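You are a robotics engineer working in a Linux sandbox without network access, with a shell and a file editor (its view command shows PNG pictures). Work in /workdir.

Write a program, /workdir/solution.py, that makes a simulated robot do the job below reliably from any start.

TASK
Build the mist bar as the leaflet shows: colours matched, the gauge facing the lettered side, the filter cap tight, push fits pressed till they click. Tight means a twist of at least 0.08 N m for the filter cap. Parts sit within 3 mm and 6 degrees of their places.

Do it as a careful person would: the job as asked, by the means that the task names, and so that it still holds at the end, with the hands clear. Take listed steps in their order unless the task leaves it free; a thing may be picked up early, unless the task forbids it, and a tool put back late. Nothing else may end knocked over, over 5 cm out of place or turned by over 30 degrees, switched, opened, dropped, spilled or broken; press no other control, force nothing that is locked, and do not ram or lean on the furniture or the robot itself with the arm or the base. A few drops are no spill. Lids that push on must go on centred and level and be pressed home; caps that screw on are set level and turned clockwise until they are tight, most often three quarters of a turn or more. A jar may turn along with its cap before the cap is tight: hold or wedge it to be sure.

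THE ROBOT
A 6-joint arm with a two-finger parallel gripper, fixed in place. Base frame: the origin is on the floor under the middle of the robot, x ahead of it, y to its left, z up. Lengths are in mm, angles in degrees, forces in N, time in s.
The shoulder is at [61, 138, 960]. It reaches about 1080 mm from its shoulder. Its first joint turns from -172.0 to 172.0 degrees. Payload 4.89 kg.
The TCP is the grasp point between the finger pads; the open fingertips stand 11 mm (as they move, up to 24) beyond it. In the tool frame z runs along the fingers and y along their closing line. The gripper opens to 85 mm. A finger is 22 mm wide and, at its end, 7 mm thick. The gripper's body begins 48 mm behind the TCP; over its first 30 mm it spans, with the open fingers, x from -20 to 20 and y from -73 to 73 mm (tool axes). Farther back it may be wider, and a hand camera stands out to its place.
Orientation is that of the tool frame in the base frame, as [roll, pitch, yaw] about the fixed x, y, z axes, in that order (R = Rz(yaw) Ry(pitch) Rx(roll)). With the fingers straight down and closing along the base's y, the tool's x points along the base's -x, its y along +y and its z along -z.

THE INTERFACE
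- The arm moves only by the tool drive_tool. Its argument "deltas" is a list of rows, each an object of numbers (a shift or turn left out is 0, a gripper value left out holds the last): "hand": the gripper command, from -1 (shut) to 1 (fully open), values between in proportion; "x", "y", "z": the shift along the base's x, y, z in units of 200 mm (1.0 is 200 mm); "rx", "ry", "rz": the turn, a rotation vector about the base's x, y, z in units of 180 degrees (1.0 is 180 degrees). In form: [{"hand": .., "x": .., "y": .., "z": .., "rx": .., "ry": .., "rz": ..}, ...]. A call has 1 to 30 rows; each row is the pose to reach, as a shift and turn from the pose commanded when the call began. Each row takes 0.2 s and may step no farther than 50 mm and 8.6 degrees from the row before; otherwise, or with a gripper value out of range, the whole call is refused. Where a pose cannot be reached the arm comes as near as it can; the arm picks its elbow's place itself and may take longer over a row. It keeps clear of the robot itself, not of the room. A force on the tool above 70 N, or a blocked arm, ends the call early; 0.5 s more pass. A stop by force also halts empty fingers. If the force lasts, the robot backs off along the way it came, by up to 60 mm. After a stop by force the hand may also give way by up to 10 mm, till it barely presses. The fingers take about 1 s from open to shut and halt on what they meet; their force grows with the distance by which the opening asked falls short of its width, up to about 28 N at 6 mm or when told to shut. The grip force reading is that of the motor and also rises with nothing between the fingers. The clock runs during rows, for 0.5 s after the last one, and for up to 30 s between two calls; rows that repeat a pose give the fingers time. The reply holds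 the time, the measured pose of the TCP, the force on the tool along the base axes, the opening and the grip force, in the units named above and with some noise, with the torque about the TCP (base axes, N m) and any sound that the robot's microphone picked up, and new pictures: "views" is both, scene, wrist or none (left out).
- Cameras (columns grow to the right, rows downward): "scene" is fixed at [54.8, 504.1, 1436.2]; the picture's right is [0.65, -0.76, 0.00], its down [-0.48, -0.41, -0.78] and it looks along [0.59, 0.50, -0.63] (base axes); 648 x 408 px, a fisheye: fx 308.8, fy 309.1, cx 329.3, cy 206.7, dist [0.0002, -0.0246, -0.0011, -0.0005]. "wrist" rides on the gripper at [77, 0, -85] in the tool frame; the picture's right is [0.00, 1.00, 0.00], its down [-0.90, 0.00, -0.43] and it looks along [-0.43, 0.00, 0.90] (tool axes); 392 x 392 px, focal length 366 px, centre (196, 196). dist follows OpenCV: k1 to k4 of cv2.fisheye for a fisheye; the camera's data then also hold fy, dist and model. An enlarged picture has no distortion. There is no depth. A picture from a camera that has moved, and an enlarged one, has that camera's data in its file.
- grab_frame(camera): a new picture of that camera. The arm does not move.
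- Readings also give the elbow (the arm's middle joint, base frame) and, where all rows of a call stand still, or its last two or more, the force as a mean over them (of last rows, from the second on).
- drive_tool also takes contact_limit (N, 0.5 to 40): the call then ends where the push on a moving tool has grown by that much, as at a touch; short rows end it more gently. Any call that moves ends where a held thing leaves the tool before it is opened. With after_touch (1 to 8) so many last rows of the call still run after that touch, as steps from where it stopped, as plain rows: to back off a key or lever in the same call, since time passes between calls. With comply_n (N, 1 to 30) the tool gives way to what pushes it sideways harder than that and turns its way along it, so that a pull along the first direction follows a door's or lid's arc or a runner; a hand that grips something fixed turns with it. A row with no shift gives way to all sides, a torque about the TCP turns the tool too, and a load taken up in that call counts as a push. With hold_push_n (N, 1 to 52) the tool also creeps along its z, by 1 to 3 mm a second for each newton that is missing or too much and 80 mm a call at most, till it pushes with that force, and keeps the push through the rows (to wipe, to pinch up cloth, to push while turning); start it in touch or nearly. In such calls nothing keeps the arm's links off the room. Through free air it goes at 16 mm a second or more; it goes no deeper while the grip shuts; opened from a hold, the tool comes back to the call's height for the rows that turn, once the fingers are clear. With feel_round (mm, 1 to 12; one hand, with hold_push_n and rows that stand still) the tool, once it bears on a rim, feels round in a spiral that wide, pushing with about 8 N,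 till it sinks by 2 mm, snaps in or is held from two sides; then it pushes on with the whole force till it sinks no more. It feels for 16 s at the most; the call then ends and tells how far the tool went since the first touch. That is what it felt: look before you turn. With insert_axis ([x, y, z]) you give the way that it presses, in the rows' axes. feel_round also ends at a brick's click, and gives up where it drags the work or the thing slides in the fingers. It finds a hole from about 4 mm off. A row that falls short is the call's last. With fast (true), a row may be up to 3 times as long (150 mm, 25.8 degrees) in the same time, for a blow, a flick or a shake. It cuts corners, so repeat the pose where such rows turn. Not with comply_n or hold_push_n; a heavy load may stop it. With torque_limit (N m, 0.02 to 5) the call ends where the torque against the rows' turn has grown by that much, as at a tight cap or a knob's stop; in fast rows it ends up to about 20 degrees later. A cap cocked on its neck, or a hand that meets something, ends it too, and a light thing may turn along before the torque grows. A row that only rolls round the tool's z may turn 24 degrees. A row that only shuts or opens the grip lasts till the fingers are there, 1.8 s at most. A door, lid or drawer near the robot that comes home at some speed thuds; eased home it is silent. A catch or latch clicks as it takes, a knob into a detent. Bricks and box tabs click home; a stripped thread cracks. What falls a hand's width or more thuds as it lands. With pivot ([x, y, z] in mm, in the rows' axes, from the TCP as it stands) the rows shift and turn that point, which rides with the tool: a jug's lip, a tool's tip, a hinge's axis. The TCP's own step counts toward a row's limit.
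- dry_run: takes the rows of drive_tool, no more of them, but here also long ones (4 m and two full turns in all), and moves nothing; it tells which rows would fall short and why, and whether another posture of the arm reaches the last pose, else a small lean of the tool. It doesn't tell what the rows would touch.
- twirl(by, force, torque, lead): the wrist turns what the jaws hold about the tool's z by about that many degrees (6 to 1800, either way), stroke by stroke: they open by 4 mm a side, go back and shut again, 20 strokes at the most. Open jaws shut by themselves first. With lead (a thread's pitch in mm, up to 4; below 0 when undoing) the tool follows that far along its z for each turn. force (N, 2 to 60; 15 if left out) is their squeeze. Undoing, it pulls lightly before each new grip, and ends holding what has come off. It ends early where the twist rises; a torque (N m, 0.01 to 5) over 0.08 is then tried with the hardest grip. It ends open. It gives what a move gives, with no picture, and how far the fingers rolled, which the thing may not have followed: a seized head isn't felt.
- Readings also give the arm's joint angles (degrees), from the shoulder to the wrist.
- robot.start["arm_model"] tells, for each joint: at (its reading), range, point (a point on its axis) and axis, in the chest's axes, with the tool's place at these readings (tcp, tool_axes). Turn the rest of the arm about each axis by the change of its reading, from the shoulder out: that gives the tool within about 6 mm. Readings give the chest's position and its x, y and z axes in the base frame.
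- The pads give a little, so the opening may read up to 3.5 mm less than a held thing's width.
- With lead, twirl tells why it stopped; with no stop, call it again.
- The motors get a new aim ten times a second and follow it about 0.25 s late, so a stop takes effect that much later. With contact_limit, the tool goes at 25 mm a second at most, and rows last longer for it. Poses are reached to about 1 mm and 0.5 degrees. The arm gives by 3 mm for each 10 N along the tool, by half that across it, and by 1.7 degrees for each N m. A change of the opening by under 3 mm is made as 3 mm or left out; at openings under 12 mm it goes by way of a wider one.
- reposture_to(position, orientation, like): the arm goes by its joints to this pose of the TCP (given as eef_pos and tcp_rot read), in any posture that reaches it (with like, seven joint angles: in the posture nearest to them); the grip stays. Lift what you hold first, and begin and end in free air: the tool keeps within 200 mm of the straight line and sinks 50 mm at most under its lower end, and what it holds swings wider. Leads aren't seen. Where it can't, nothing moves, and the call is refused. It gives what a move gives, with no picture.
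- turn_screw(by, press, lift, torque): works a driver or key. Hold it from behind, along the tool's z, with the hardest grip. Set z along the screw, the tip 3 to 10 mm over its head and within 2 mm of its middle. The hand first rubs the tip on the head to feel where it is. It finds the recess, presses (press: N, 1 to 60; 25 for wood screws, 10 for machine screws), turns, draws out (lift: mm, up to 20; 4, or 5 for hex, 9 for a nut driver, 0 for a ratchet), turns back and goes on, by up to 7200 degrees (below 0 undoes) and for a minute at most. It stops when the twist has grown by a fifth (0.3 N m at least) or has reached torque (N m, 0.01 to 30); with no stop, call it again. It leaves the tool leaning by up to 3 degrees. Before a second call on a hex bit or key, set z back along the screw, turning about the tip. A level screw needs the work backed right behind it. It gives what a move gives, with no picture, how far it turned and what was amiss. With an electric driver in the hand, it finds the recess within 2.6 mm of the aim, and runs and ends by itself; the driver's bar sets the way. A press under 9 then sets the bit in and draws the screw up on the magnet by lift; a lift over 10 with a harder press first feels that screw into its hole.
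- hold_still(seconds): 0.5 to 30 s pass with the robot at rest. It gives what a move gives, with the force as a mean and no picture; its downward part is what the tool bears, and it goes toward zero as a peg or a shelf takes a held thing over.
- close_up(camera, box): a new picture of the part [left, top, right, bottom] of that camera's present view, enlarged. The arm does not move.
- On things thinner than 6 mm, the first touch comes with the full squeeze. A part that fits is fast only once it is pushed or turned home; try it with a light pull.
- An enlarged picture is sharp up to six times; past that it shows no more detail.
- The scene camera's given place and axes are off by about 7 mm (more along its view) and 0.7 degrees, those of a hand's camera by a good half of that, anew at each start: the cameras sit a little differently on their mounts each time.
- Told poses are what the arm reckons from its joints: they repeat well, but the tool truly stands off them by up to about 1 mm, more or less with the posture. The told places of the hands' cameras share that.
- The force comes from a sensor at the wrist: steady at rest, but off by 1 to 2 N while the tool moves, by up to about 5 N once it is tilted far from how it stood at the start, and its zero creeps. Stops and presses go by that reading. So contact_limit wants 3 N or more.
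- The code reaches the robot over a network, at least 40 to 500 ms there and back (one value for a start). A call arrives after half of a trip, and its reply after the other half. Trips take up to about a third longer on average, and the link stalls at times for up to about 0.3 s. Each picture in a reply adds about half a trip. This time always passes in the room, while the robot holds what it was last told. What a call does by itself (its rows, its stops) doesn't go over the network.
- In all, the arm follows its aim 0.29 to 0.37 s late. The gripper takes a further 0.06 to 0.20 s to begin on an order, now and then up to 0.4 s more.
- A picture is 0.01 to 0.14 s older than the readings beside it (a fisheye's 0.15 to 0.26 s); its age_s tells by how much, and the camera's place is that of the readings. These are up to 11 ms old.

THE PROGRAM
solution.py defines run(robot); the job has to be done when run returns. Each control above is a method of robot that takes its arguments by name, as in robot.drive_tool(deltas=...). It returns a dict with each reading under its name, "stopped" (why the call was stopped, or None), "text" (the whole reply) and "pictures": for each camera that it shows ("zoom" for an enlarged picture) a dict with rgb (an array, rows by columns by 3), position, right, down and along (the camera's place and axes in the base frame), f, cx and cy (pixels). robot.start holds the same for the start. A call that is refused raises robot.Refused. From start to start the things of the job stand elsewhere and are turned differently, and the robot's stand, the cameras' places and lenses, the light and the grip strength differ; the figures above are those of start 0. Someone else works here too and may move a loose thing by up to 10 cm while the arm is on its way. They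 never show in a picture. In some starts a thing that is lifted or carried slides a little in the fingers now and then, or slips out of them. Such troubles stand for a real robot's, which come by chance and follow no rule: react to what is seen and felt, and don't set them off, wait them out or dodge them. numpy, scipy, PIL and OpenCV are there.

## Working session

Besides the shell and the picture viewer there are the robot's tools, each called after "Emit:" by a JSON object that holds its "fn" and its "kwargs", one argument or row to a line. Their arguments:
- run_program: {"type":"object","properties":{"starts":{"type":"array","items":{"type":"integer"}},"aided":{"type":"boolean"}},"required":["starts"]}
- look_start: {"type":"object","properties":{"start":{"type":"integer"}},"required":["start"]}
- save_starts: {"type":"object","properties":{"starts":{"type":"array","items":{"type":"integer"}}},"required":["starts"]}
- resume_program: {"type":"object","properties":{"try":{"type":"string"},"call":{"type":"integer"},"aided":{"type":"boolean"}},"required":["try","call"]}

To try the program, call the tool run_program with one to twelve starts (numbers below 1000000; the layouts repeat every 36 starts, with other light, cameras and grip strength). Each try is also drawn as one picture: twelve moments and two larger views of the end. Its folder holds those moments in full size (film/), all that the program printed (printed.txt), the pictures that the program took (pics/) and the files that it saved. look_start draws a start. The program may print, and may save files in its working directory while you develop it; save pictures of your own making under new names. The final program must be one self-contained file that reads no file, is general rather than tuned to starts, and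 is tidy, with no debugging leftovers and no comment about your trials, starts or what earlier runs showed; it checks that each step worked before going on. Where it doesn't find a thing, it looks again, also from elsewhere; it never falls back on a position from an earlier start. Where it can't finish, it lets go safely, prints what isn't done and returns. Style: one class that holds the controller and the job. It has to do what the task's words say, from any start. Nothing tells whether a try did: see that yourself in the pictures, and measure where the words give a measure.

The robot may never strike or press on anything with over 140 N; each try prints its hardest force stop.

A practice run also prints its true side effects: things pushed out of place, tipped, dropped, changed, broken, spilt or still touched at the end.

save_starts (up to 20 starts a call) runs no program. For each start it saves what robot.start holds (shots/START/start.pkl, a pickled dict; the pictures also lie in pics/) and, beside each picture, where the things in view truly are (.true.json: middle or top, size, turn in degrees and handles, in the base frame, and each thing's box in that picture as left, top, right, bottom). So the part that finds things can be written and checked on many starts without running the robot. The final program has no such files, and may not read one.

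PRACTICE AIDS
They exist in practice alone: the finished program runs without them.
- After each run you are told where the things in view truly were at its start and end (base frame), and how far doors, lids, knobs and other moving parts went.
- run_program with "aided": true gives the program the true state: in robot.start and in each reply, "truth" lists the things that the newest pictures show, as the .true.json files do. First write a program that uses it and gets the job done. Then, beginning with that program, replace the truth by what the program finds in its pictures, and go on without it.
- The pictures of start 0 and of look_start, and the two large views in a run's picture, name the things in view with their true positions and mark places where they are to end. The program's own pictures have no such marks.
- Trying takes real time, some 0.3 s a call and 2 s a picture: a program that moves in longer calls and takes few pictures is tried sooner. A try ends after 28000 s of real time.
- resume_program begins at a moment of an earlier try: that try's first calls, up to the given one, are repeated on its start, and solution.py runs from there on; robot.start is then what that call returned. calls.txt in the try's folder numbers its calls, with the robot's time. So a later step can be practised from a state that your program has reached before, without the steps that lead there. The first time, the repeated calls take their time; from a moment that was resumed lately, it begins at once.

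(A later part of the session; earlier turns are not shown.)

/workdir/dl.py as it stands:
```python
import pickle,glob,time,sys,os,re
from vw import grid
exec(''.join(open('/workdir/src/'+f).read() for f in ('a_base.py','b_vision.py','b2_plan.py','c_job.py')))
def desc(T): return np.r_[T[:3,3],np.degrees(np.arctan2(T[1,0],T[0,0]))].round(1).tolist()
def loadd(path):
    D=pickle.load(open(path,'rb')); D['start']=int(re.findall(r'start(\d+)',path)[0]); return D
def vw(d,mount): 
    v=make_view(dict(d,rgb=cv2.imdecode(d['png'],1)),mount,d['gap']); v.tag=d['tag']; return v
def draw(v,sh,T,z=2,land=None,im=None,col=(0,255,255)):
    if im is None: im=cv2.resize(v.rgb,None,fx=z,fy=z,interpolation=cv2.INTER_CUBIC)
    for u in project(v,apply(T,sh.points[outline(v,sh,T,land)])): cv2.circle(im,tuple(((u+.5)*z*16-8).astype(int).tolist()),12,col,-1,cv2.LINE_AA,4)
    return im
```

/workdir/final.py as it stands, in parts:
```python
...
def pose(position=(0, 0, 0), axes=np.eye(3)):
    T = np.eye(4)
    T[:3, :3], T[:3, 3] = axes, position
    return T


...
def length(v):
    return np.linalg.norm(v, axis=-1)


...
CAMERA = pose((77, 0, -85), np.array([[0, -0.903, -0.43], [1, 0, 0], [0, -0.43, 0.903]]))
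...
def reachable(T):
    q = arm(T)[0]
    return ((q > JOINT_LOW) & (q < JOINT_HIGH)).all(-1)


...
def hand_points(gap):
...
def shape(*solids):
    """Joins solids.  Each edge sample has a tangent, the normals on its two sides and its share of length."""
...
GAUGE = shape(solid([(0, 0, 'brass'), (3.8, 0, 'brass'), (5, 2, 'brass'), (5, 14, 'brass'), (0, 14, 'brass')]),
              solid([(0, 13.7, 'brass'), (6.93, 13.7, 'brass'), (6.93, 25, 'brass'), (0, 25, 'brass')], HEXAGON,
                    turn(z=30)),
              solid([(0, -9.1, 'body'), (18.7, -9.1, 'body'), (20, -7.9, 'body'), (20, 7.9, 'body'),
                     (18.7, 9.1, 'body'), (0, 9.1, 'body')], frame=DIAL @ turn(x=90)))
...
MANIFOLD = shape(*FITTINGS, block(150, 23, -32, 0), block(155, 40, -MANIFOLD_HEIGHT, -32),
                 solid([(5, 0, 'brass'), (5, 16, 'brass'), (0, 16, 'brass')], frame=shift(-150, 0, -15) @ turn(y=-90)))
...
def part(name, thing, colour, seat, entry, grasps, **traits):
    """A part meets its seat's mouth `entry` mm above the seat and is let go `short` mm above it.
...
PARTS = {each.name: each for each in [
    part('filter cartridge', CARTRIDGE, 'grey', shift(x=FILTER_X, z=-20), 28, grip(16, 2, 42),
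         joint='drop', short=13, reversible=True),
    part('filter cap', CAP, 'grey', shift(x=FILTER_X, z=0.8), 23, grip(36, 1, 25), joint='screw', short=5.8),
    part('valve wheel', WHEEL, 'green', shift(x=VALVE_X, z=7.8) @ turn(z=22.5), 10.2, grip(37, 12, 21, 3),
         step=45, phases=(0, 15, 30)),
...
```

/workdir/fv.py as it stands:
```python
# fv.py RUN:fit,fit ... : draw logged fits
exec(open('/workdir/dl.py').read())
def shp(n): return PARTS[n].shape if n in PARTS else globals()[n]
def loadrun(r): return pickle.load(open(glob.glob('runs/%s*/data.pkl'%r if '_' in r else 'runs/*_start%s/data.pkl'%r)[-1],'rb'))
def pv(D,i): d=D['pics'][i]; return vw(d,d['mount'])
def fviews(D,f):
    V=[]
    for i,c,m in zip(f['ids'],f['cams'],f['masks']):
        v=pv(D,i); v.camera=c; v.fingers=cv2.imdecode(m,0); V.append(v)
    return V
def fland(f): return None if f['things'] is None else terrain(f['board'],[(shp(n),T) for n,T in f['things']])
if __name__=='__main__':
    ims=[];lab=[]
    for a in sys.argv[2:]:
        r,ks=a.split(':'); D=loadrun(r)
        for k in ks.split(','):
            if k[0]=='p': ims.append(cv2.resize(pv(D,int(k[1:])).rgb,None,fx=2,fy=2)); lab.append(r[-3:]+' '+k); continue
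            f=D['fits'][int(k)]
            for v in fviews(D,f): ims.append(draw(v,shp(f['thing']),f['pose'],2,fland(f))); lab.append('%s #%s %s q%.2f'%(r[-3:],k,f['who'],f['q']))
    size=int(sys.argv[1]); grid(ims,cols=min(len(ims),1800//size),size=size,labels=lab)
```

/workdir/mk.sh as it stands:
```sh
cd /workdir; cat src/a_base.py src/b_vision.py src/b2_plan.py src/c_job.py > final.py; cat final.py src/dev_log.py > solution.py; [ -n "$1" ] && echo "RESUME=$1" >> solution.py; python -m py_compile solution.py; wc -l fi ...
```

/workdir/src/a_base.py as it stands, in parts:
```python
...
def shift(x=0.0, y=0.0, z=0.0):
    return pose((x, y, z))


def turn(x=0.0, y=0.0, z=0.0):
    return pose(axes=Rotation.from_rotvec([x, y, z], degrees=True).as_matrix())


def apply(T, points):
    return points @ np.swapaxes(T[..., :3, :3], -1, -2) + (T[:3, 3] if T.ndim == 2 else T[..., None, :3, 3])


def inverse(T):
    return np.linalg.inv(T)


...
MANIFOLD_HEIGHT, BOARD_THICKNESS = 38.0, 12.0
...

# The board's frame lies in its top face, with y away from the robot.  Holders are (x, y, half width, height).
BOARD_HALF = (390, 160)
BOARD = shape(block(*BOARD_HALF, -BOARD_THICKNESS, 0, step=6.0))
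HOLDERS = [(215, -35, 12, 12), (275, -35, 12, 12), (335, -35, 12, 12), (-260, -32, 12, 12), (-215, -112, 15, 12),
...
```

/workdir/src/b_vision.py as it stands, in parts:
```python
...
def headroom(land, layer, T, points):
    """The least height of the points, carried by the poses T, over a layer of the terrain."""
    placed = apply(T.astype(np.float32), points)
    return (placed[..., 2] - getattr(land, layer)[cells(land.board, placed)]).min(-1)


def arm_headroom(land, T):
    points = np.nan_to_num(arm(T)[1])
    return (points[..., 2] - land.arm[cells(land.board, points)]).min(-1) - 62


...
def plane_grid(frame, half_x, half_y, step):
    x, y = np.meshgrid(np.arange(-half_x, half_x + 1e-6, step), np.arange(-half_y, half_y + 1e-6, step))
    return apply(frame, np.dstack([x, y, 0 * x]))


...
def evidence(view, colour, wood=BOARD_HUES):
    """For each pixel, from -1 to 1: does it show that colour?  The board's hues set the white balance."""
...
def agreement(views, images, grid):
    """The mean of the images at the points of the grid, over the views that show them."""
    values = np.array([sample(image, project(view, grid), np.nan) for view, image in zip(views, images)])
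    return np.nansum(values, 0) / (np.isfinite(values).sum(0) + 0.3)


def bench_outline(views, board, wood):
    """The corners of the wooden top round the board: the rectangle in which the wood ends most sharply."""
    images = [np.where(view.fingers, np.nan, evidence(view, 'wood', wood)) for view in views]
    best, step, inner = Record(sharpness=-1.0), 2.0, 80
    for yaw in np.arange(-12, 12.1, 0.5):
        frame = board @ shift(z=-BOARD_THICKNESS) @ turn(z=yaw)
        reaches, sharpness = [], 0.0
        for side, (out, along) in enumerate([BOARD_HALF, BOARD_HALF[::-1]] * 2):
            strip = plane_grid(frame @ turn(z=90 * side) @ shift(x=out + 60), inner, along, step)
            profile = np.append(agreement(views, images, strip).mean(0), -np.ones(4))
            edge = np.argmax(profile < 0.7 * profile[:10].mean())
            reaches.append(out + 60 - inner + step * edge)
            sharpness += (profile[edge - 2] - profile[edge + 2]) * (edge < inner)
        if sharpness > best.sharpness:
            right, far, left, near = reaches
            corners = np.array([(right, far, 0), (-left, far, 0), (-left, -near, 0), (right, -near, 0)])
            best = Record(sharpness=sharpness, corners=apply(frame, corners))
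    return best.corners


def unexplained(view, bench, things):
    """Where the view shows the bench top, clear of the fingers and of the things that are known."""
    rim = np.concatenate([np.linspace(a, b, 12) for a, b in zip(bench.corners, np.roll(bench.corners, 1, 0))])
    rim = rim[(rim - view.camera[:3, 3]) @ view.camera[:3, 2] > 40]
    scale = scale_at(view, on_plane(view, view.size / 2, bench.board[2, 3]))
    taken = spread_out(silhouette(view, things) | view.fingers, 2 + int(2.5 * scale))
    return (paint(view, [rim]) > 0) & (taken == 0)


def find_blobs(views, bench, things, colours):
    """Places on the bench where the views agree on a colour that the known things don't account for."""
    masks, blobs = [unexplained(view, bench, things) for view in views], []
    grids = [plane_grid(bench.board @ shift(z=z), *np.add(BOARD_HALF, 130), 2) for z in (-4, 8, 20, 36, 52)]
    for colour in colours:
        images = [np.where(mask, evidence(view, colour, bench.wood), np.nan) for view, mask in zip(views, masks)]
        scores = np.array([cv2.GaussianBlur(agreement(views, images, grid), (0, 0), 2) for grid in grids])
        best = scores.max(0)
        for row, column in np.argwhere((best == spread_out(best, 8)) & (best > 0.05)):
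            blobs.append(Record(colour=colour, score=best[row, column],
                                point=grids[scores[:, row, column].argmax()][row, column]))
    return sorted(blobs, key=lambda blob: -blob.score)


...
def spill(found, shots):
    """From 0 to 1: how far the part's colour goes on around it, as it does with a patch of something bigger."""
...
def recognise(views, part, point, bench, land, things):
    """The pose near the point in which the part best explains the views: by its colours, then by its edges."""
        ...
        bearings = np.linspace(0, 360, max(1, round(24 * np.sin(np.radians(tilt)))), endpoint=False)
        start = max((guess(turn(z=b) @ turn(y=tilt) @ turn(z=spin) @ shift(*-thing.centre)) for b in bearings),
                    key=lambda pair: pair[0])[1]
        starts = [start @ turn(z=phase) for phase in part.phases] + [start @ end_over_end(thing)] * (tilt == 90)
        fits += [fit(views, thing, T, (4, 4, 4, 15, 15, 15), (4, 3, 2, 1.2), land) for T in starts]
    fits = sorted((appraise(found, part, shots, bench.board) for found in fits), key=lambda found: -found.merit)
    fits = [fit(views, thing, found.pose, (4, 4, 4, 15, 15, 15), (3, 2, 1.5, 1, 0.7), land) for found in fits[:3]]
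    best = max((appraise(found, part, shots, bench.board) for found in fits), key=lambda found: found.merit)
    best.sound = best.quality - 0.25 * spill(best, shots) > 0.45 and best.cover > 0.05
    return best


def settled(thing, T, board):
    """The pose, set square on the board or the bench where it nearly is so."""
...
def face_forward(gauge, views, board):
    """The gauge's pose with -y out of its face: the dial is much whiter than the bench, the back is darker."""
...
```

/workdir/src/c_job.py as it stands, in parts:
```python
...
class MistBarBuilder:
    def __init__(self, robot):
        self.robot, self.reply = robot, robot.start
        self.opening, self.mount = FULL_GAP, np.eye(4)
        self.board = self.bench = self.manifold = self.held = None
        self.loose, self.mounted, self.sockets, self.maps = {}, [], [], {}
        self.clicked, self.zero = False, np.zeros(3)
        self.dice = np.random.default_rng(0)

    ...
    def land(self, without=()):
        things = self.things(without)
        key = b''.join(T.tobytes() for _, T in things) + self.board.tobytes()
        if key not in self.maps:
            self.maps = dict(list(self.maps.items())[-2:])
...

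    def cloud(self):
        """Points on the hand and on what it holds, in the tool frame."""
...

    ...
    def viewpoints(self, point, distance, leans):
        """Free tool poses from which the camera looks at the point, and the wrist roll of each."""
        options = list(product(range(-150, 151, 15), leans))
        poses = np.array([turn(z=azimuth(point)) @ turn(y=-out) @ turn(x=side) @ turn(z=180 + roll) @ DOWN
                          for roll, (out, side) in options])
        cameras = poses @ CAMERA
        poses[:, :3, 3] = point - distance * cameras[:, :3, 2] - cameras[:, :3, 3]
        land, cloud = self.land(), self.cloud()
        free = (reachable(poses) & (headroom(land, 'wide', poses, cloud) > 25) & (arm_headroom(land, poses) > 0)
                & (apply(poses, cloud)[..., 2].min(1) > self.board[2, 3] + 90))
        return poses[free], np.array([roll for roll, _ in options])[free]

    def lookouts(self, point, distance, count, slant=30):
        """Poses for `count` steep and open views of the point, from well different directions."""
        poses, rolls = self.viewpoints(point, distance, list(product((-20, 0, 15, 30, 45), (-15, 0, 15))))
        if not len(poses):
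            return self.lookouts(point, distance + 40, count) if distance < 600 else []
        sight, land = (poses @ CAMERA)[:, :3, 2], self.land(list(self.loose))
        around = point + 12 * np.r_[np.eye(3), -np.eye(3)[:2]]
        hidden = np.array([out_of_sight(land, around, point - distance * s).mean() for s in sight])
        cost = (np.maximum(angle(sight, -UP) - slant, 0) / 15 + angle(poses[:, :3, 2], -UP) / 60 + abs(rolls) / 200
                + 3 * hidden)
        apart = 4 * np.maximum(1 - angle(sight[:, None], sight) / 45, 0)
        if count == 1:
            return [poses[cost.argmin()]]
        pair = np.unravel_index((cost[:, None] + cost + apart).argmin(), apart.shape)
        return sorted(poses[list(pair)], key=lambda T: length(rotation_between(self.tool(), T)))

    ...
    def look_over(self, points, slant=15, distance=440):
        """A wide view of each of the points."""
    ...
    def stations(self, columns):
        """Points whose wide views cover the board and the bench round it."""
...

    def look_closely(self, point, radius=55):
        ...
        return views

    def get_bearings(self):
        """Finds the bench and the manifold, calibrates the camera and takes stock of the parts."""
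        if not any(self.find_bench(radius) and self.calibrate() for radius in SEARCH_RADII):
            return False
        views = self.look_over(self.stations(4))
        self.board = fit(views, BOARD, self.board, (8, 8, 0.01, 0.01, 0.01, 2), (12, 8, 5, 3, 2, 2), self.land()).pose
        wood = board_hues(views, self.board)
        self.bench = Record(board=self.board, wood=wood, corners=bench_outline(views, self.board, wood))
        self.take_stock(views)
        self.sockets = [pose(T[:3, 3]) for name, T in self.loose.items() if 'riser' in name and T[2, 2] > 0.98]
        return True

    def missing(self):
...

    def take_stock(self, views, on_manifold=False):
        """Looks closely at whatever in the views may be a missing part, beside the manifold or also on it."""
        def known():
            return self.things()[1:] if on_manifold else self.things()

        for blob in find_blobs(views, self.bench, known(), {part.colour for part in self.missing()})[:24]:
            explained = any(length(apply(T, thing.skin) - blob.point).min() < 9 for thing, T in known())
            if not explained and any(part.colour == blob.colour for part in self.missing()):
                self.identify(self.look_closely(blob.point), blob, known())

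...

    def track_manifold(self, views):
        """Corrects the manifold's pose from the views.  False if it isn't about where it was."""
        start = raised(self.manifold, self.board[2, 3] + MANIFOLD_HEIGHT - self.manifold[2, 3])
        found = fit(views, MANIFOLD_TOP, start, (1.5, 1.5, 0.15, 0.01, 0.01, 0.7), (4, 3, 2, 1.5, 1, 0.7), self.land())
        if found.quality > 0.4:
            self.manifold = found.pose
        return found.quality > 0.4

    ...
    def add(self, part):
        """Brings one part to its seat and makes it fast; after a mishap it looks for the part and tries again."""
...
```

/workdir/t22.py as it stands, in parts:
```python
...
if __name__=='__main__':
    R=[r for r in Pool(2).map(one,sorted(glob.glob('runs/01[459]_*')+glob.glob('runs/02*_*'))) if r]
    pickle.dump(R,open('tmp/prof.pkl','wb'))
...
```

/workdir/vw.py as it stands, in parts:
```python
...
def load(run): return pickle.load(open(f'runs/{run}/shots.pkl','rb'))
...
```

View /workdir/tmp/a.png

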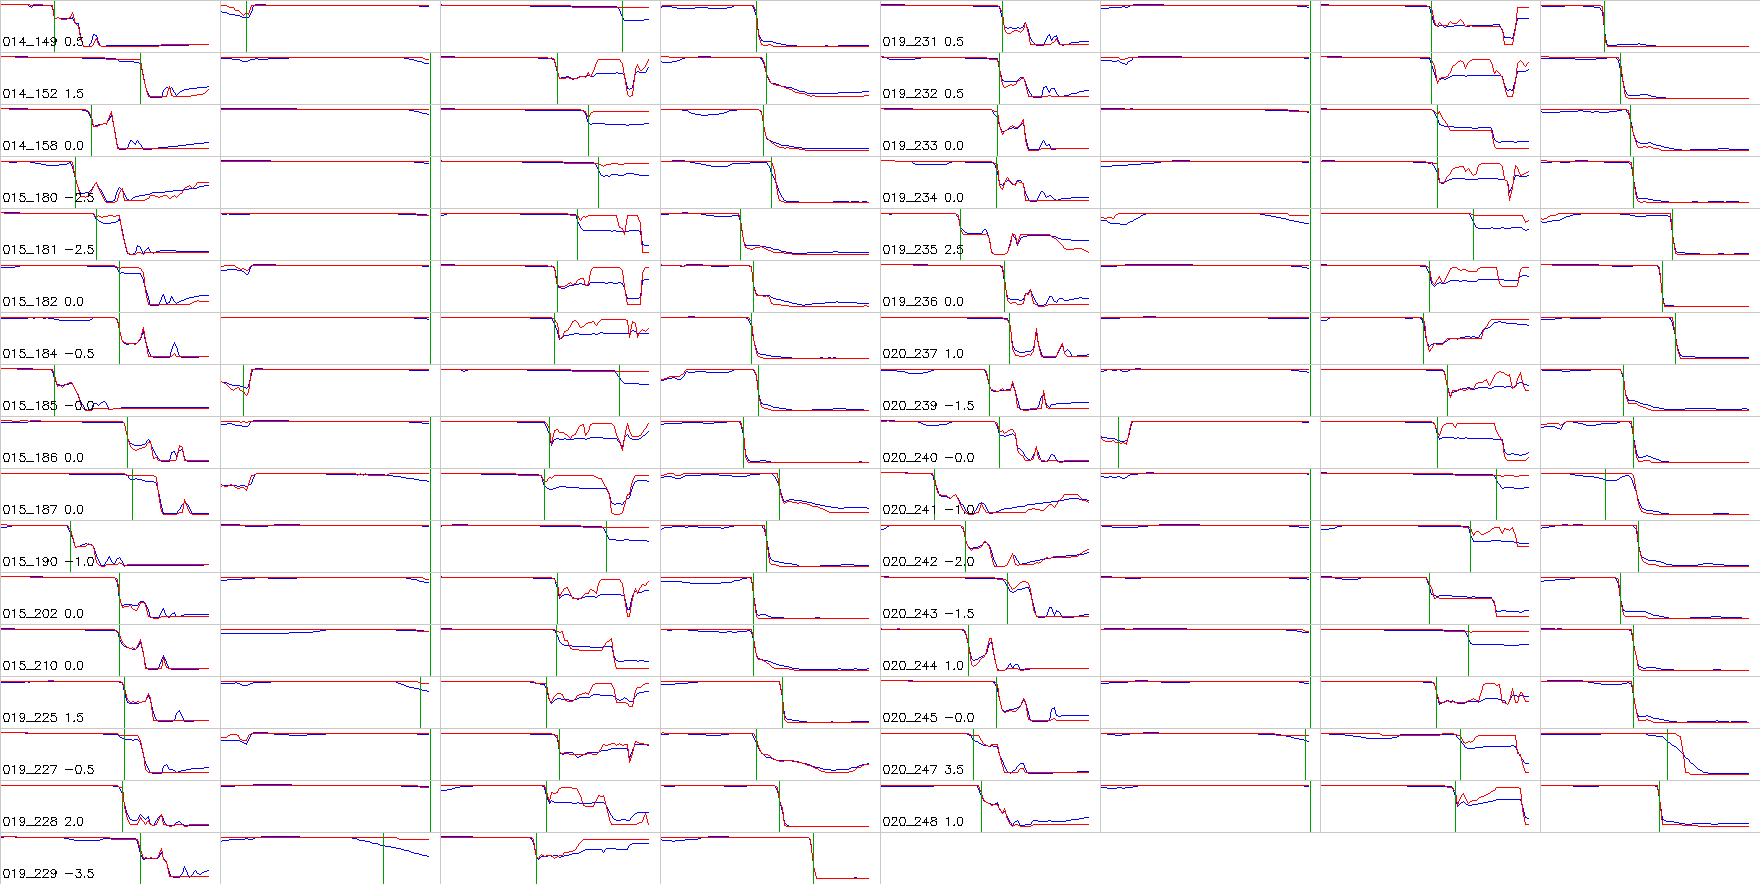

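```bash
cd /workdir && python - <<'EOF'
def sub(path, old, new):
    s=open(path).read(); assert s.count(old)==1,(path,old,s.count(old)); open(path,'w').write(s.replace(old,new))
V,J='src/b_vision.py','src/c_job.py'
s=open(V).read()
a=s.index('def bench_outline('); b=s.index('def unexplained(')
s=s[:a]+'''def bench_outline(views, board, wood):
    """The corners of the wooden top round the board: the rectangle in which the wood ends most sharply."""
    images = [np.where(view.fingers, np.nan, evidence(view, 'wood', wood)) for view in views]
    best, step = Record(sharpness=-1.0), 2.0
    for yaw in np.arange(-12, 12.1, 0.5):
        frame = board @ shift(z=-BOARD_THICKNESS) @ turn(z=yaw)
        reaches, sharpness = [], 0.0
        for side, (out, along) in enumerate([BOARD_HALF, BOARD_HALF[::-1]] * 2):
            strip = frame @ turn(z=90 * side) @ shift(x=out + SURROUND / 2)
            profile = agreement(views, images, plane_grid(strip, SURROUND / 2, along, step)).mean(0)
            drop = profile[:-4] - profile[4:]
            edge = np.append(drop > max(0.25, 0.3 * drop.max()), True).argmax()
            reaches.append(out + step * (edge + 4))
            sharpness += drop.max() ** 2
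        if sharpness > best.sharpness:
            right, far, left, near = reaches
            corners = np.array([(right, far, 0), (-left, far, 0), (-left, -near, 0), (right, -near, 0)])
            best = Record(sharpness=sharpness, corners=apply(frame, corners))
    return best.corners


'''+s[b:]
s=s.replace("*np.add(BOARD_HALF, 130), 2)","*np.add(BOARD_HALF, SURROUND), 2)")
open(V,'w').write(s)
sub('src/a_base.py','''BOARD_HALF = (390, 160)
''','''BOARD_HALF, SURROUND = (390, 160), 140
''')
sub('src/a_base.py','''# The board's frame lies in its top face, with y away from the robot.  Holders are (x, y, half width, height).
''','''# The board's frame lies in its top face, with y away from the robot.  Holders are (x, y, half width, height).
# Parts are sought on the board and on the bench that surrounds it.
''')
EOF
sh mk.sh; cat > t23.py <<'EOF'
from fv import *
from multiprocessing import Pool
cv2.setNumThreads(1)
def one(d):
    try: D=pickle.load(open(d+'/data.pkl','rb')); S=D['states'][min(D['states'])]; f=[f for f in D['fits'] if f['who']=='get_bearings'][0]
    except Exception: return None
    V=fviews(D,f); b=S['bench']; board=b.board
    C=bench_outline(V,board,b.wood)
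    def ext(C):
        c=apply(inverse(board),C); yaw=np.degrees(np.arctan2(*(c[0]-c[1])[1::-1])); cc=apply(inverse(board@turn(z=yaw)),C); return [round(float(x),1) for x in (yaw,cc[0,0],cc[0,1],-cc[2,0],-cc[2,1])]
    grid_=plane_grid(board@shift(z=-12),560,330,3)
    im=np.dstack([agreement(V,[np.where(v.fingers,np.nan,v.rgb[...,k]).astype(np.float32) for v in V],grid_) for k in range(3)])
    im=np.ascontiguousarray(np.clip(im*1.2,0,255).astype(np.uint8))
    cv2.polylines(im,[np.round((apply(inverse(board),C)[:,:2]+(560,330))/3).astype(np.int32)],True,(0,255,0),1)
    return d[5:8]+'_'+d[-3:],ext(b.corners),ext(C),im
if __name__=='__main__':
    R=[r for r in Pool(2).map(one,sorted(glob.glob('runs/01[459]_*')+glob.glob('runs/02*_*'))) if r]
    for r in R: print(*r[:3],round(r[2][1]+r[2][3]))
    ims=[cv2.putText(r[3],r[0],(5,15),0,0.5,(255,255,0)) for r in R]; ims+=[0*ims[0]]*(-len(ims)%5)
    cv2.imwrite('tmp/a.png',np.vstack([np.hstack(ims[k:k+5]) for k in range(0,len(ims),5)])[...,::-1])
EOF
python t23.py 2>&1 | tail -40 | cut -c1-150
```

```text
1443 final.py
014_149 [0.5, 412.0, 160.0, 510.0, 214.0] [0.0, 412.0, 302.0, 510.0, 216.0] 922
014_152 [1.5, 478.0, 302.0, 460.0, 222.0] [1.5, 480.0, 302.0, 460.0, 220.0] 940
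014_158 [0.0, 440.0, 302.0, 484.0, 220.0] [0.0, 442.0, 302.0, 484.0, 220.0] 926
015_180 [-2.5, 428.0, 302.0, 492.0, 226.0] [-1.5, 428.0, 302.0, 494.0, 228.0] 922
015_181 [-2.5, 444.0, 302.0, 476.0, 202.0] [-2.5, 466.0, 302.0, 476.0, 204.0] 942
015_182 [0.0, 462.0, 302.0, 460.0, 212.0] [0.0, 482.0, 302.0, 460.0, 212.0] 942
015_184 [-0.5, 462.0, 302.0, 458.0, 210.0] [-0.0, 462.0, 302.0, 460.0, 212.0] 922
015_185 [-0.0, 412.0, 158.0, 508.0, 216.0] [0.0, 412.0, 302.0, 508.0, 216.0] 920
015_186 [0.0, 468.0, 302.0, 454.0, 204.0] [0.0, 468.0, 302.0, 454.0, 204.0] 922
015_187 [0.0, 472.0, 302.0, 450.0, 232.0] [-1.0, 492.0, 302.0, 450.0, 232.0] 942
015_190 [-1.0, 424.0, 302.0, 498.0, 222.0] [-1.5, 424.0, 302.0, 498.0, 222.0] 922
015_202 [0.0, 462.0, 302.0, 460.0, 212.0] [0.0, 462.0, 302.0, 460.0, 212.0] 922
015_210 [0.0, 462.0, 302.0, 460.0, 212.0] [0.0, 464.0, 302.0, 462.0, 212.0] 926
019_225 [1.5, 466.0, 294.0, 452.0, 234.0] [1.5, 466.0, 302.0, 452.0, 234.0] 918
019_227 [-0.5, 466.0, 302.0, 462.0, 214.0] [-0.5, 480.0, 302.0, 462.0, 214.0] 942
019_228 [2.0, 464.0, 302.0, 452.0, 232.0] [2.0, 466.0, 302.0, 452.0, 232.0] 918
019_229 [-3.5, 478.0, 266.0, 444.0, 258.0] [-3.5, 478.0, 302.0, 444.0, 258.0] 922
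019_231 [0.5, 464.0, 302.0, 456.0, 190.0] [0.5, 464.0, 302.0, 456.0, 190.0] 920
019_232 [0.5, 462.0, 302.0, 456.0, 202.0] [1.0, 462.0, 302.0, 458.0, 204.0] 920
019_233 [0.0, 460.0, 302.0, 460.0, 210.0] [-0.0, 462.0, 302.0, 460.0, 210.0] 922
019_234 [0.0, 460.0, 302.0, 460.0, 212.0] [0.0, 460.0, 302.0, 460.0, 212.0] 920
019_235 [2.5, 432.0, 302.0, 488.0, 242.0] [3.0, 432.0, 302.0, 488.0, 242.0] 920
019_236 [0.0, 466.0, 302.0, 454.0, 234.0] [0.0, 466.0, 302.0, 454.0, 234.0] 920
020_237 [1.0, 470.0, 302.0, 450.0, 244.0] [1.5, 472.0, 302.0, 452.0, 244.0] 924
020_239 [-1.5, 454.0, 302.0, 468.0, 204.0] [-1.5, 454.0, 302.0, 468.0, 204.0] 922
020_240 [-0.0, 462.0, 154.0, 460.0, 212.0] [0.0, 462.0, 302.0, 460.0, 212.0] 922
020_241 [-1.0, 412.0, 302.0, 506.0, 190.0] [-0.5, 412.0, 302.0, 508.0, 214.0] 920
020_242 [-2.0, 436.0, 302.0, 486.0, 216.0] [-1.5, 436.0, 302.0, 486.0, 216.0] 922
020_243 [-1.5, 468.0, 302.0, 454.0, 202.0] [-1.5, 470.0, 302.0, 454.0, 202.0] 924
020_244 [1.0, 438.0, 302.0, 484.0, 212.0] [1.0, 438.0, 302.0, 484.0, 212.0] 922
020_245 [-0.0, 460.0, 302.0, 460.0, 212.0] [-0.0, 462.0, 302.0, 460.0, 212.0] 922
020_247 [3.5, 442.0, 298.0, 478.0, 238.0] [1.0, 446.0, 302.0, 478.0, 250.0] 924
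020_248 [1.0, 448.0, 302.0, 474.0, 232.0] [1.0, 448.0, 302.0, 474.0, 232.0] 922
```

View /workdir/tmp/a.png

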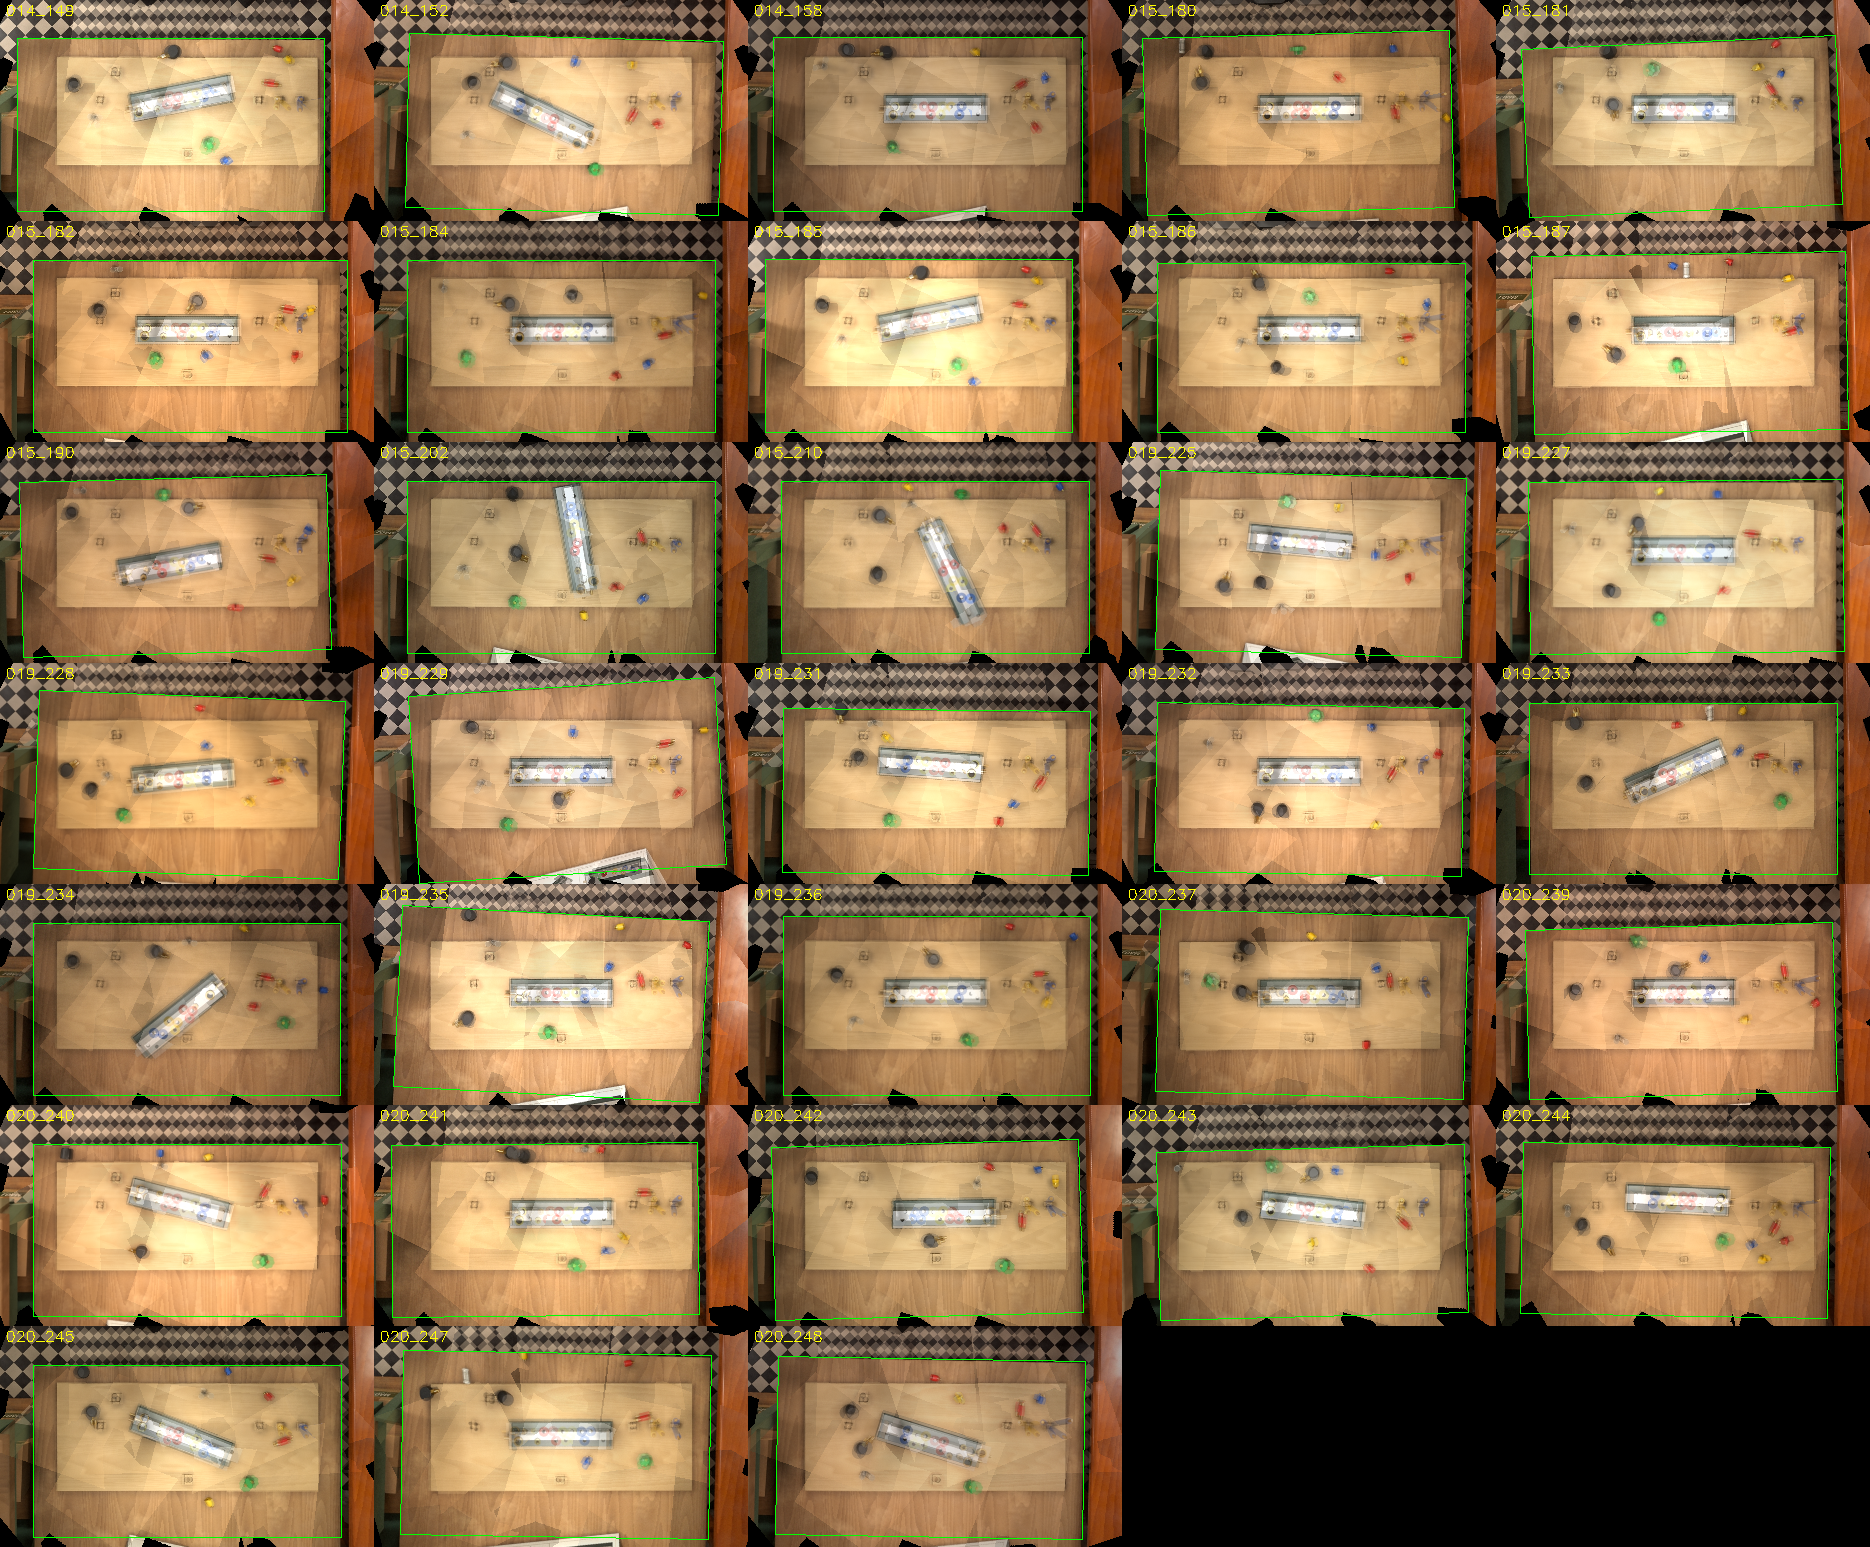

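```bash
cd /workdir && cat > t24.py <<'EOF'
from fv import *
H=hand_points(85)
for d in sorted(glob.glob('runs/01[459]_*')+glob.glob('runs/02*_*')):
    try: D=pickle.load(open(d+'/data.pkl','rb')); S=D['states'][min(D['states'])]; board=S['board']
    except Exception: continue
    out=[]
    for i,p in enumerate(D['pics']):
        axes=Rotation.from_matrix(np.column_stack([p[k] for k in ('right','down','along')])).as_matrix()
        T=pose(p['position'],axes)@inverse(CAMERA); L=apply(inverse(board)@T,H); L=L[L[:,2]<290]
        if len(L) and L[:,1].max()>205: k=L[:,1].argmax(); out.append((i,*np.round(L[k]).astype(int).tolist()))
    if out: print(d[5:8],d[-3:],len(out),out[:7])
EOF
python t24.py 2>&1 | cut -c1-220; python fv.py 440 019_start229:p17,p18,p26,p27,p52,p53,p147,p148
```

```text
014 149 2 [(28, 70, 229, 201), (84, 130, 218, 104)]
014 152 3 [(5, 15, 222, 289), (29, 36, 283, 214), (50, 105, 251, 174)]
014 158 8 [(99, 132, 282, 141), (100, 149, 279, 147), (109, 130, 269, 234), (110, 249, 280, 243), (111, 143, 274, 236), (112, 73, 281, 236), (125, 132, 282, 141)]
015 180 1 [(11, -54, 215, 278)]
015 182 3 [(84, 118, 232, 238), (109, 80, 209, 238), (110, 80, 209, 238)]
Traceback (most recent call last):
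ValueError: not enough values to unpack (expected 2, got 0)

During handling of the above exception, another exception occurred:

Traceback (most recent call last):
  File "/workdir/t24.py", line 9, in <module>
    T=pose(p['position'],axes)@inverse(CAMERA); L=apply(inverse(board)@T,H); L=L[L[:,2]<290]
                                                        ~~~~~~~^^^^^^^
  File "<string>", line 42, in inverse
numpy.linalg.LinAlgError: 0-dimensional array given. Array must be at least two-dimensional
```

View /workdir/tmp/a.png

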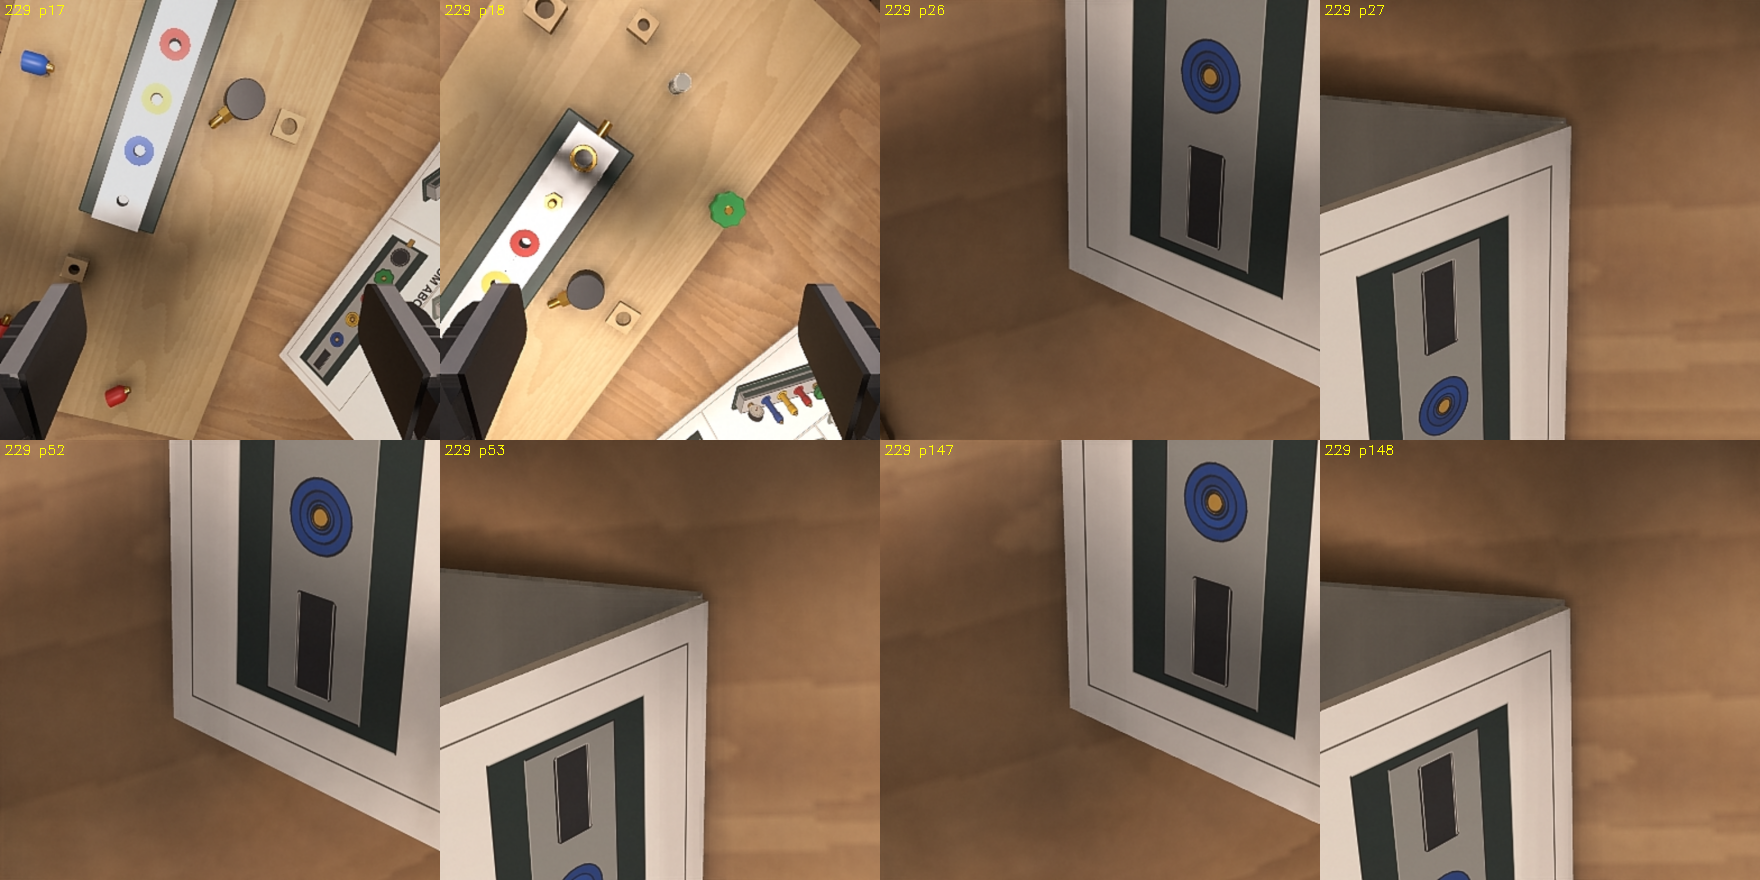

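```bash
cd /workdir && python - <<'EOF'
def sub(path, old, new):
    s=open(path).read(); assert s.count(old)==1,(path,old,s.count(old)); open(path,'w').write(s.replace(old,new))
V,J='src/b_vision.py','src/c_job.py'
sub(V,"np.append(drop > max(0.25, 0.3 * drop.max()), True)","np.append(drop > 0.2, True)")
sub(V,"    best.sound = best.quality - 0.25 * spill(best, shots) > 0.45 and best.cover > 0.05\n",
      "    best.trust = (best.quality - 0.25 * spill(best, shots)) * (best.cover > 0.05)\n")
sub(J,'''        land, cloud = self.land(), self.cloud()
        free = (reachable(poses) & (headroom(land, 'wide', poses, cloud) > 25) & (arm_headroom(land, poses) > 0)
                & (apply(poses, cloud)[..., 2].min(1) > self.board[2, 3] + 90))
''','''        land, cloud = self.land(), self.cloud()
        _, y, z = np.moveaxis(apply(inverse(self.board) @ poses, cloud), 2, 0)
        off_leaflet = (y < 215 + z / 4) | (z > 290)
        free = (reachable(poses) & (headroom(land, 'wide', poses, cloud) > 25) & (arm_headroom(land, poses) > 0)
                & (off_leaflet & (z > 90)).all(1))
''')
sub(J,'''        """Poses for `count` steep and open views of the point, from well different directions."""
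''','''        """Poses for `count` steep and open views of the point, from well different directions.

        The longer a search has been in vain, the more the directions are varied.
        """
''')
sub(J,'''                + 3 * hidden)
''','''                + 3 * hidden + self.dice.uniform(0, 0.4 * self.misses, len(poses)))
''')
sub(J,'''        self.clicked, self.zero = False, np.zeros(3)
''','''        self.clicked, self.zero, self.misses = False, np.zeros(3), 0
''')
s=open(J).read()
a=s.index('        for blob in find_blobs('); b=s.index('    def track_manifold(')
s=s[:a]+'''        barren = []
        for blob in find_blobs(views, self.bench, known(), {part.colour for part in self.missing()}):
            explained = any(length(apply(T, thing.skin) - blob.point).min() < 9 for thing, T in known())
            seen = any(other.colour == blob.colour and length((other.point - blob.point)[:2]) < 22 for other in barren)
            wanted = any(part.colour == blob.colour for part in self.missing())
            if wanted and not (explained or seen) and len(barren) < 16 and not self.identify(blob, known()):
                barren.append(blob)

    def identify(self, blob, known):
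        """Finds out which part the blob is and how it lies.  False if it is none."""
        views = self.look_closely(blob.point)
        if not views:
            return False
        rivals = [part for name, part in PARTS.items() if part.colour == blob.colour and name not in self.mounted]
        found = max((recognise(views, part, blob.point, self.bench, self.land(), known) for part in rivals),
                    key=lambda found: found.merit)
        if found.trust < (0.45 if self.misses < 4 else 0.35):
            return False
        T = settled(found.part.shape, found.pose, self.board)
        self.loose[found.part.name] = face_forward(T, views, self.board) if found.part.shape is GAUGE else T
        return True

    def search(self, part, near):
        """Looks for a part round the place where it was last, then all over the bench and on the manifold."""
        ends = apply(self.manifold, np.array([(-70, 0, 0), (70, 0, 0)]))
        rounds = [[] if near is None else [near], self.stations(4), ends, self.stations(5), self.stations(3)]
        for self.misses, points in enumerate(rounds):
            views = self.look_over(points)
            if views:
                self.take_stock(views, on_manifold=points is ends)
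            if part.name in self.loose:
                break
        self.misses = 0
        return part.name in self.loose

'''+s[b:]
open(J,'w').write(s)
EOF
sh mk.sh; awk 'length>120{print FILENAME":"FNR": "length}' final.py; python t23.py 2>&1 | awk '{print $1,$7,$8,$9,$10,$11,$12}' | cut -c1-100 | tr '\n' ';' | cut -c1-2500
```

```text
1457 final.py
014_149 [0.0, 412.0, 302.0, 510.0, 214.0] 922;014_152 [1.5, 480.0, 302.0, 460.0, 220.0] 940;014_158 [0.0, 440.0, 302.0, 484.0, 220.0] 924;015_180 [-1.5, 428.0, 302.0, 492.0, 228.0] 920;015_181 [-2.5, 444.0, 302.0, 476.0, 202.0] 920;015_182 [0.0, 462.0, 302.0, 460.0, 212.0] 922;015_184 [-0.0, 460.0, 302.0, 460.0, 210.0] 920;015_185 [0.0, 412.0, 302.0, 508.0, 214.0] 920;015_186 [0.0, 468.0, 302.0, 454.0, 204.0] 922;015_187 [-1.0, 472.0, 302.0, 450.0, 232.0] 922;015_190 [-1.5, 424.0, 302.0, 498.0, 222.0] 922;015_202 [0.0, 462.0, 302.0, 460.0, 212.0] 922;015_210 [0.0, 462.0, 302.0, 460.0, 212.0] 922;019_225 [1.5, 466.0, 302.0, 452.0, 234.0] 918;019_227 [-0.5, 466.0, 302.0, 462.0, 214.0] 928;019_228 [2.0, 464.0, 302.0, 452.0, 230.0] 916;019_229 [-3.5, 478.0, 302.0, 442.0, 258.0] 920;019_231 [0.5, 464.0, 302.0, 456.0, 190.0] 920;019_232 [1.0, 462.0, 302.0, 458.0, 202.0] 920;019_233 [0.0, 460.0, 302.0, 460.0, 210.0] 920;019_234 [0.0, 460.0, 302.0, 460.0, 212.0] 920;019_235 [3.0, 430.0, 302.0, 488.0, 240.0] 918;019_236 [0.0, 466.0, 302.0, 454.0, 232.0] 920;020_237 [1.5, 470.0, 302.0, 452.0, 244.0] 922;020_239 [-1.5, 454.0, 302.0, 468.0, 204.0] 922;020_240 [0.0, 462.0, 302.0, 460.0, 212.0] 922;020_241 [-0.5, 412.0, 302.0, 508.0, 214.0] 920;020_242 [-1.5, 436.0, 302.0, 486.0, 214.0] 922;020_243 [-1.5, 468.0, 302.0, 454.0, 200.0] 922;020_244 [1.0, 438.0, 302.0, 484.0, 212.0] 922;020_245 [-0.0, 460.0, 302.0, 460.0, 212.0] 920;020_247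 [1.0, 444.0, 302.0, 478.0, 248.0] 922;020_248 [1.0, 448.0, 302.0, 474.0, 232.0] 922;
```

```bash
cd /workdir && cat > t25.py <<'EOF'
from fv import *
from multiprocessing import Pool
cv2.setNumThreads(1)
def one(d):
    try: D=pickle.load(open(d+'/data.pkl','rb')); S=D['states'][min(D['states'])]; f=[f for f in D['fits'] if f['who']=='get_bearings'][0]
    except Exception: return None
    V=fviews(D,f); b=S['bench']; b.corners=bench_outline(V,b.board,b.wood)
    B=find_blobs(V,b,[(MANIFOLD,S['manifold'])],{p.colour for p in PARTS.values()})
    used=set(); weak=[]
    for n,T in S['loose'].items():
        P=apply(T,PARTS[n].shape.skin); k=[i for i,x in enumerate(B) if length(P-x.point).min()<12]; used|=set(k)
        k=[i for i in k if B[i].colour==PARTS[n].colour]
        weak.append((round(float(B[k[0]].score),2) if k else 0,n[:1]+n.split()[-1][:3]))
    false=[(x.colour[:3],round(float(x.score),2),np.round(apply(inverse(b.board),x.point)).astype(int).tolist()) for i,x in enumerate(B) if i not in used]
    return d[5:8]+'_'+d[-3:],len(S['loose']),sorted(weak)[:2],len(false),false[:4]
if __name__=='__main__':
    for r in Pool(2).map(one,sorted(glob.glob('runs/01[459]_*')+glob.glob('runs/02*_*'))):
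        if r: print(*r)
EOF
python t25.py 2>&1 | tr -d "'," | cut -c1-200
```

```text
014_149 10 [(0.24 bris) (0.36 yris)] 1 [(gre 0.06 [-500 -206 20])]
014_152 10 [(0.46 bris) (0.62 yris)] 2 [(gre 0.22 [476 -164 -4]) (gre 0.18 [188 292 -4])]
014_158 10 [(0.42 bris) (0.72 yris)] 2 [(gre 0.68 [144 290 -4]) (gre 0.43 [108 256 52])]
015_180 10 [(0.6 bris) (0.73 fcar)] 0 []
015_181 10 [(0.31 bris) (0.45 yris)] 1 [(gre 0.22 [-92 -132 52])]
015_182 10 [(0.44 bris) (0.53 yris)] 0 []
015_184 10 [(0.61 yris) (0.65 bris)] 0 []
015_185 10 [(0.48 yris) (0.54 bris)] 0 []
015_186 10 [(0.6 bris) (0.63 yris)] 0 []
015_187 10 [(0.55 bris) (0.64 fcar)] 6 [(gre 0.22 [108 280 8]) (gre 0.09 [66 294 -4]) (gre 0.07 [70 240 52]) (gre 0.07 [142 256 20])]
015_190 10 [(0.44 bris) (0.7 yris)] 1 [(gre 0.06 [-502 -206 -4])]
015_202 10 [(0.54 bris) (0.56 yris)] 1 [(gre 0.81 [-192 290 -4])]
015_210 9 [(0.35 yris) (0.72 bnoz)] 0 []
019_225 10 [(0.44 yris) (0.49 vwhe)] 6 [(gre 0.87 [-178 280 -4]) (gre 0.23 [-66 294 -4]) (gre 0.2 [-76 266 36]) (gre 0.16 [-40 64 -4])]
019_227 10 [(0.27 yris) (0.35 bris)] 2 [(gre 0.27 [6 78 52]) (gre 0.06 [-28 60 52])]
019_228 10 [(0.21 bris) (0.6 yris)] 0 []
019_229 10 [(0 fcar) (0.41 bris)] 10 [(gre 0.87 [226 250 20]) (gre 0.87 [148 254 20]) (gre 0.8 [-236 24 20]) (gre 0.75 [-162 162 -4])]
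019_231 9 [(0.45 bris) (0.67 yris)] 2 [(gre 0.82 [-284 -186 -4]) (yel 0.17 [-278 -168 8])]
019_232 10 [(0.41 bris) (0.48 yris)] 0 []
019_233 10 [(0.39 bris) (0.55 yris)] 0 []
019_234 10 [(0.43 bris) (0.5 yris)] 1 [(gre 0.09 [-454 -210 8])]
019_235 10 [(0.6 bris) (0.73 rnoz)] 8 [(gre 0.49 [162 292 8]) (gre 0.45 [158 256 52]) (gre 0.31 [58 300 -4]) (gre 0.16 [194 300 8])]
019_236 10 [(0.5 yris) (0.53 bris)] 1 [(gre 0.75 [100 144 -4])]
020_237 10 [(0.35 bris) (0.54 yris)] 1 [(gre 0.09 [472 -230 -4])]
020_239 10 [(0.62 yris) (0.68 bris)] 0 []
020_240 10 [(0 fcap) (0.19 bris)] 4 [(gre 0.77 [-360 -184 8]) (gre 0.31 [28 10 52]) (gre 0.19 [80 24 52]) (gre 0.06 [460 -196 -4])]
020_241 9 [(0 fcap) (0.53 bris)] 3 [(gre 0.91 [-112 -180 8]) (gre 0.76 [72 -198 20]) (gre 0.05 [-500 -198 20])]
020_242 10 [(0.5 bris) (0.67 yris)] 0 []
020_243 10 [(0.36 bris) (0.47 yris)] 0 []
020_244 10 [(0.46 bris) (0.59 yris)] 0 []
020_245 10 [(0.56 bris) (0.58 yris)] 2 [(gre 0.32 [-168 294 -4]) (gre 0.2 [-168 256 52])]
020_247 10 [(0.35 bris) (0.51 yris)] 6 [(gre 0.45 [128 300 -4]) (gre 0.38 [162 292 -4]) (gre 0.33 [134 260 52]) (gre 0.11 [70 300 -4])]
020_248 10 [(0.52 bris) (0.64 ynoz)] 2 [(gre 0.75 [108 160 -4]) (gre 0.15 [440 -222 8])]
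```

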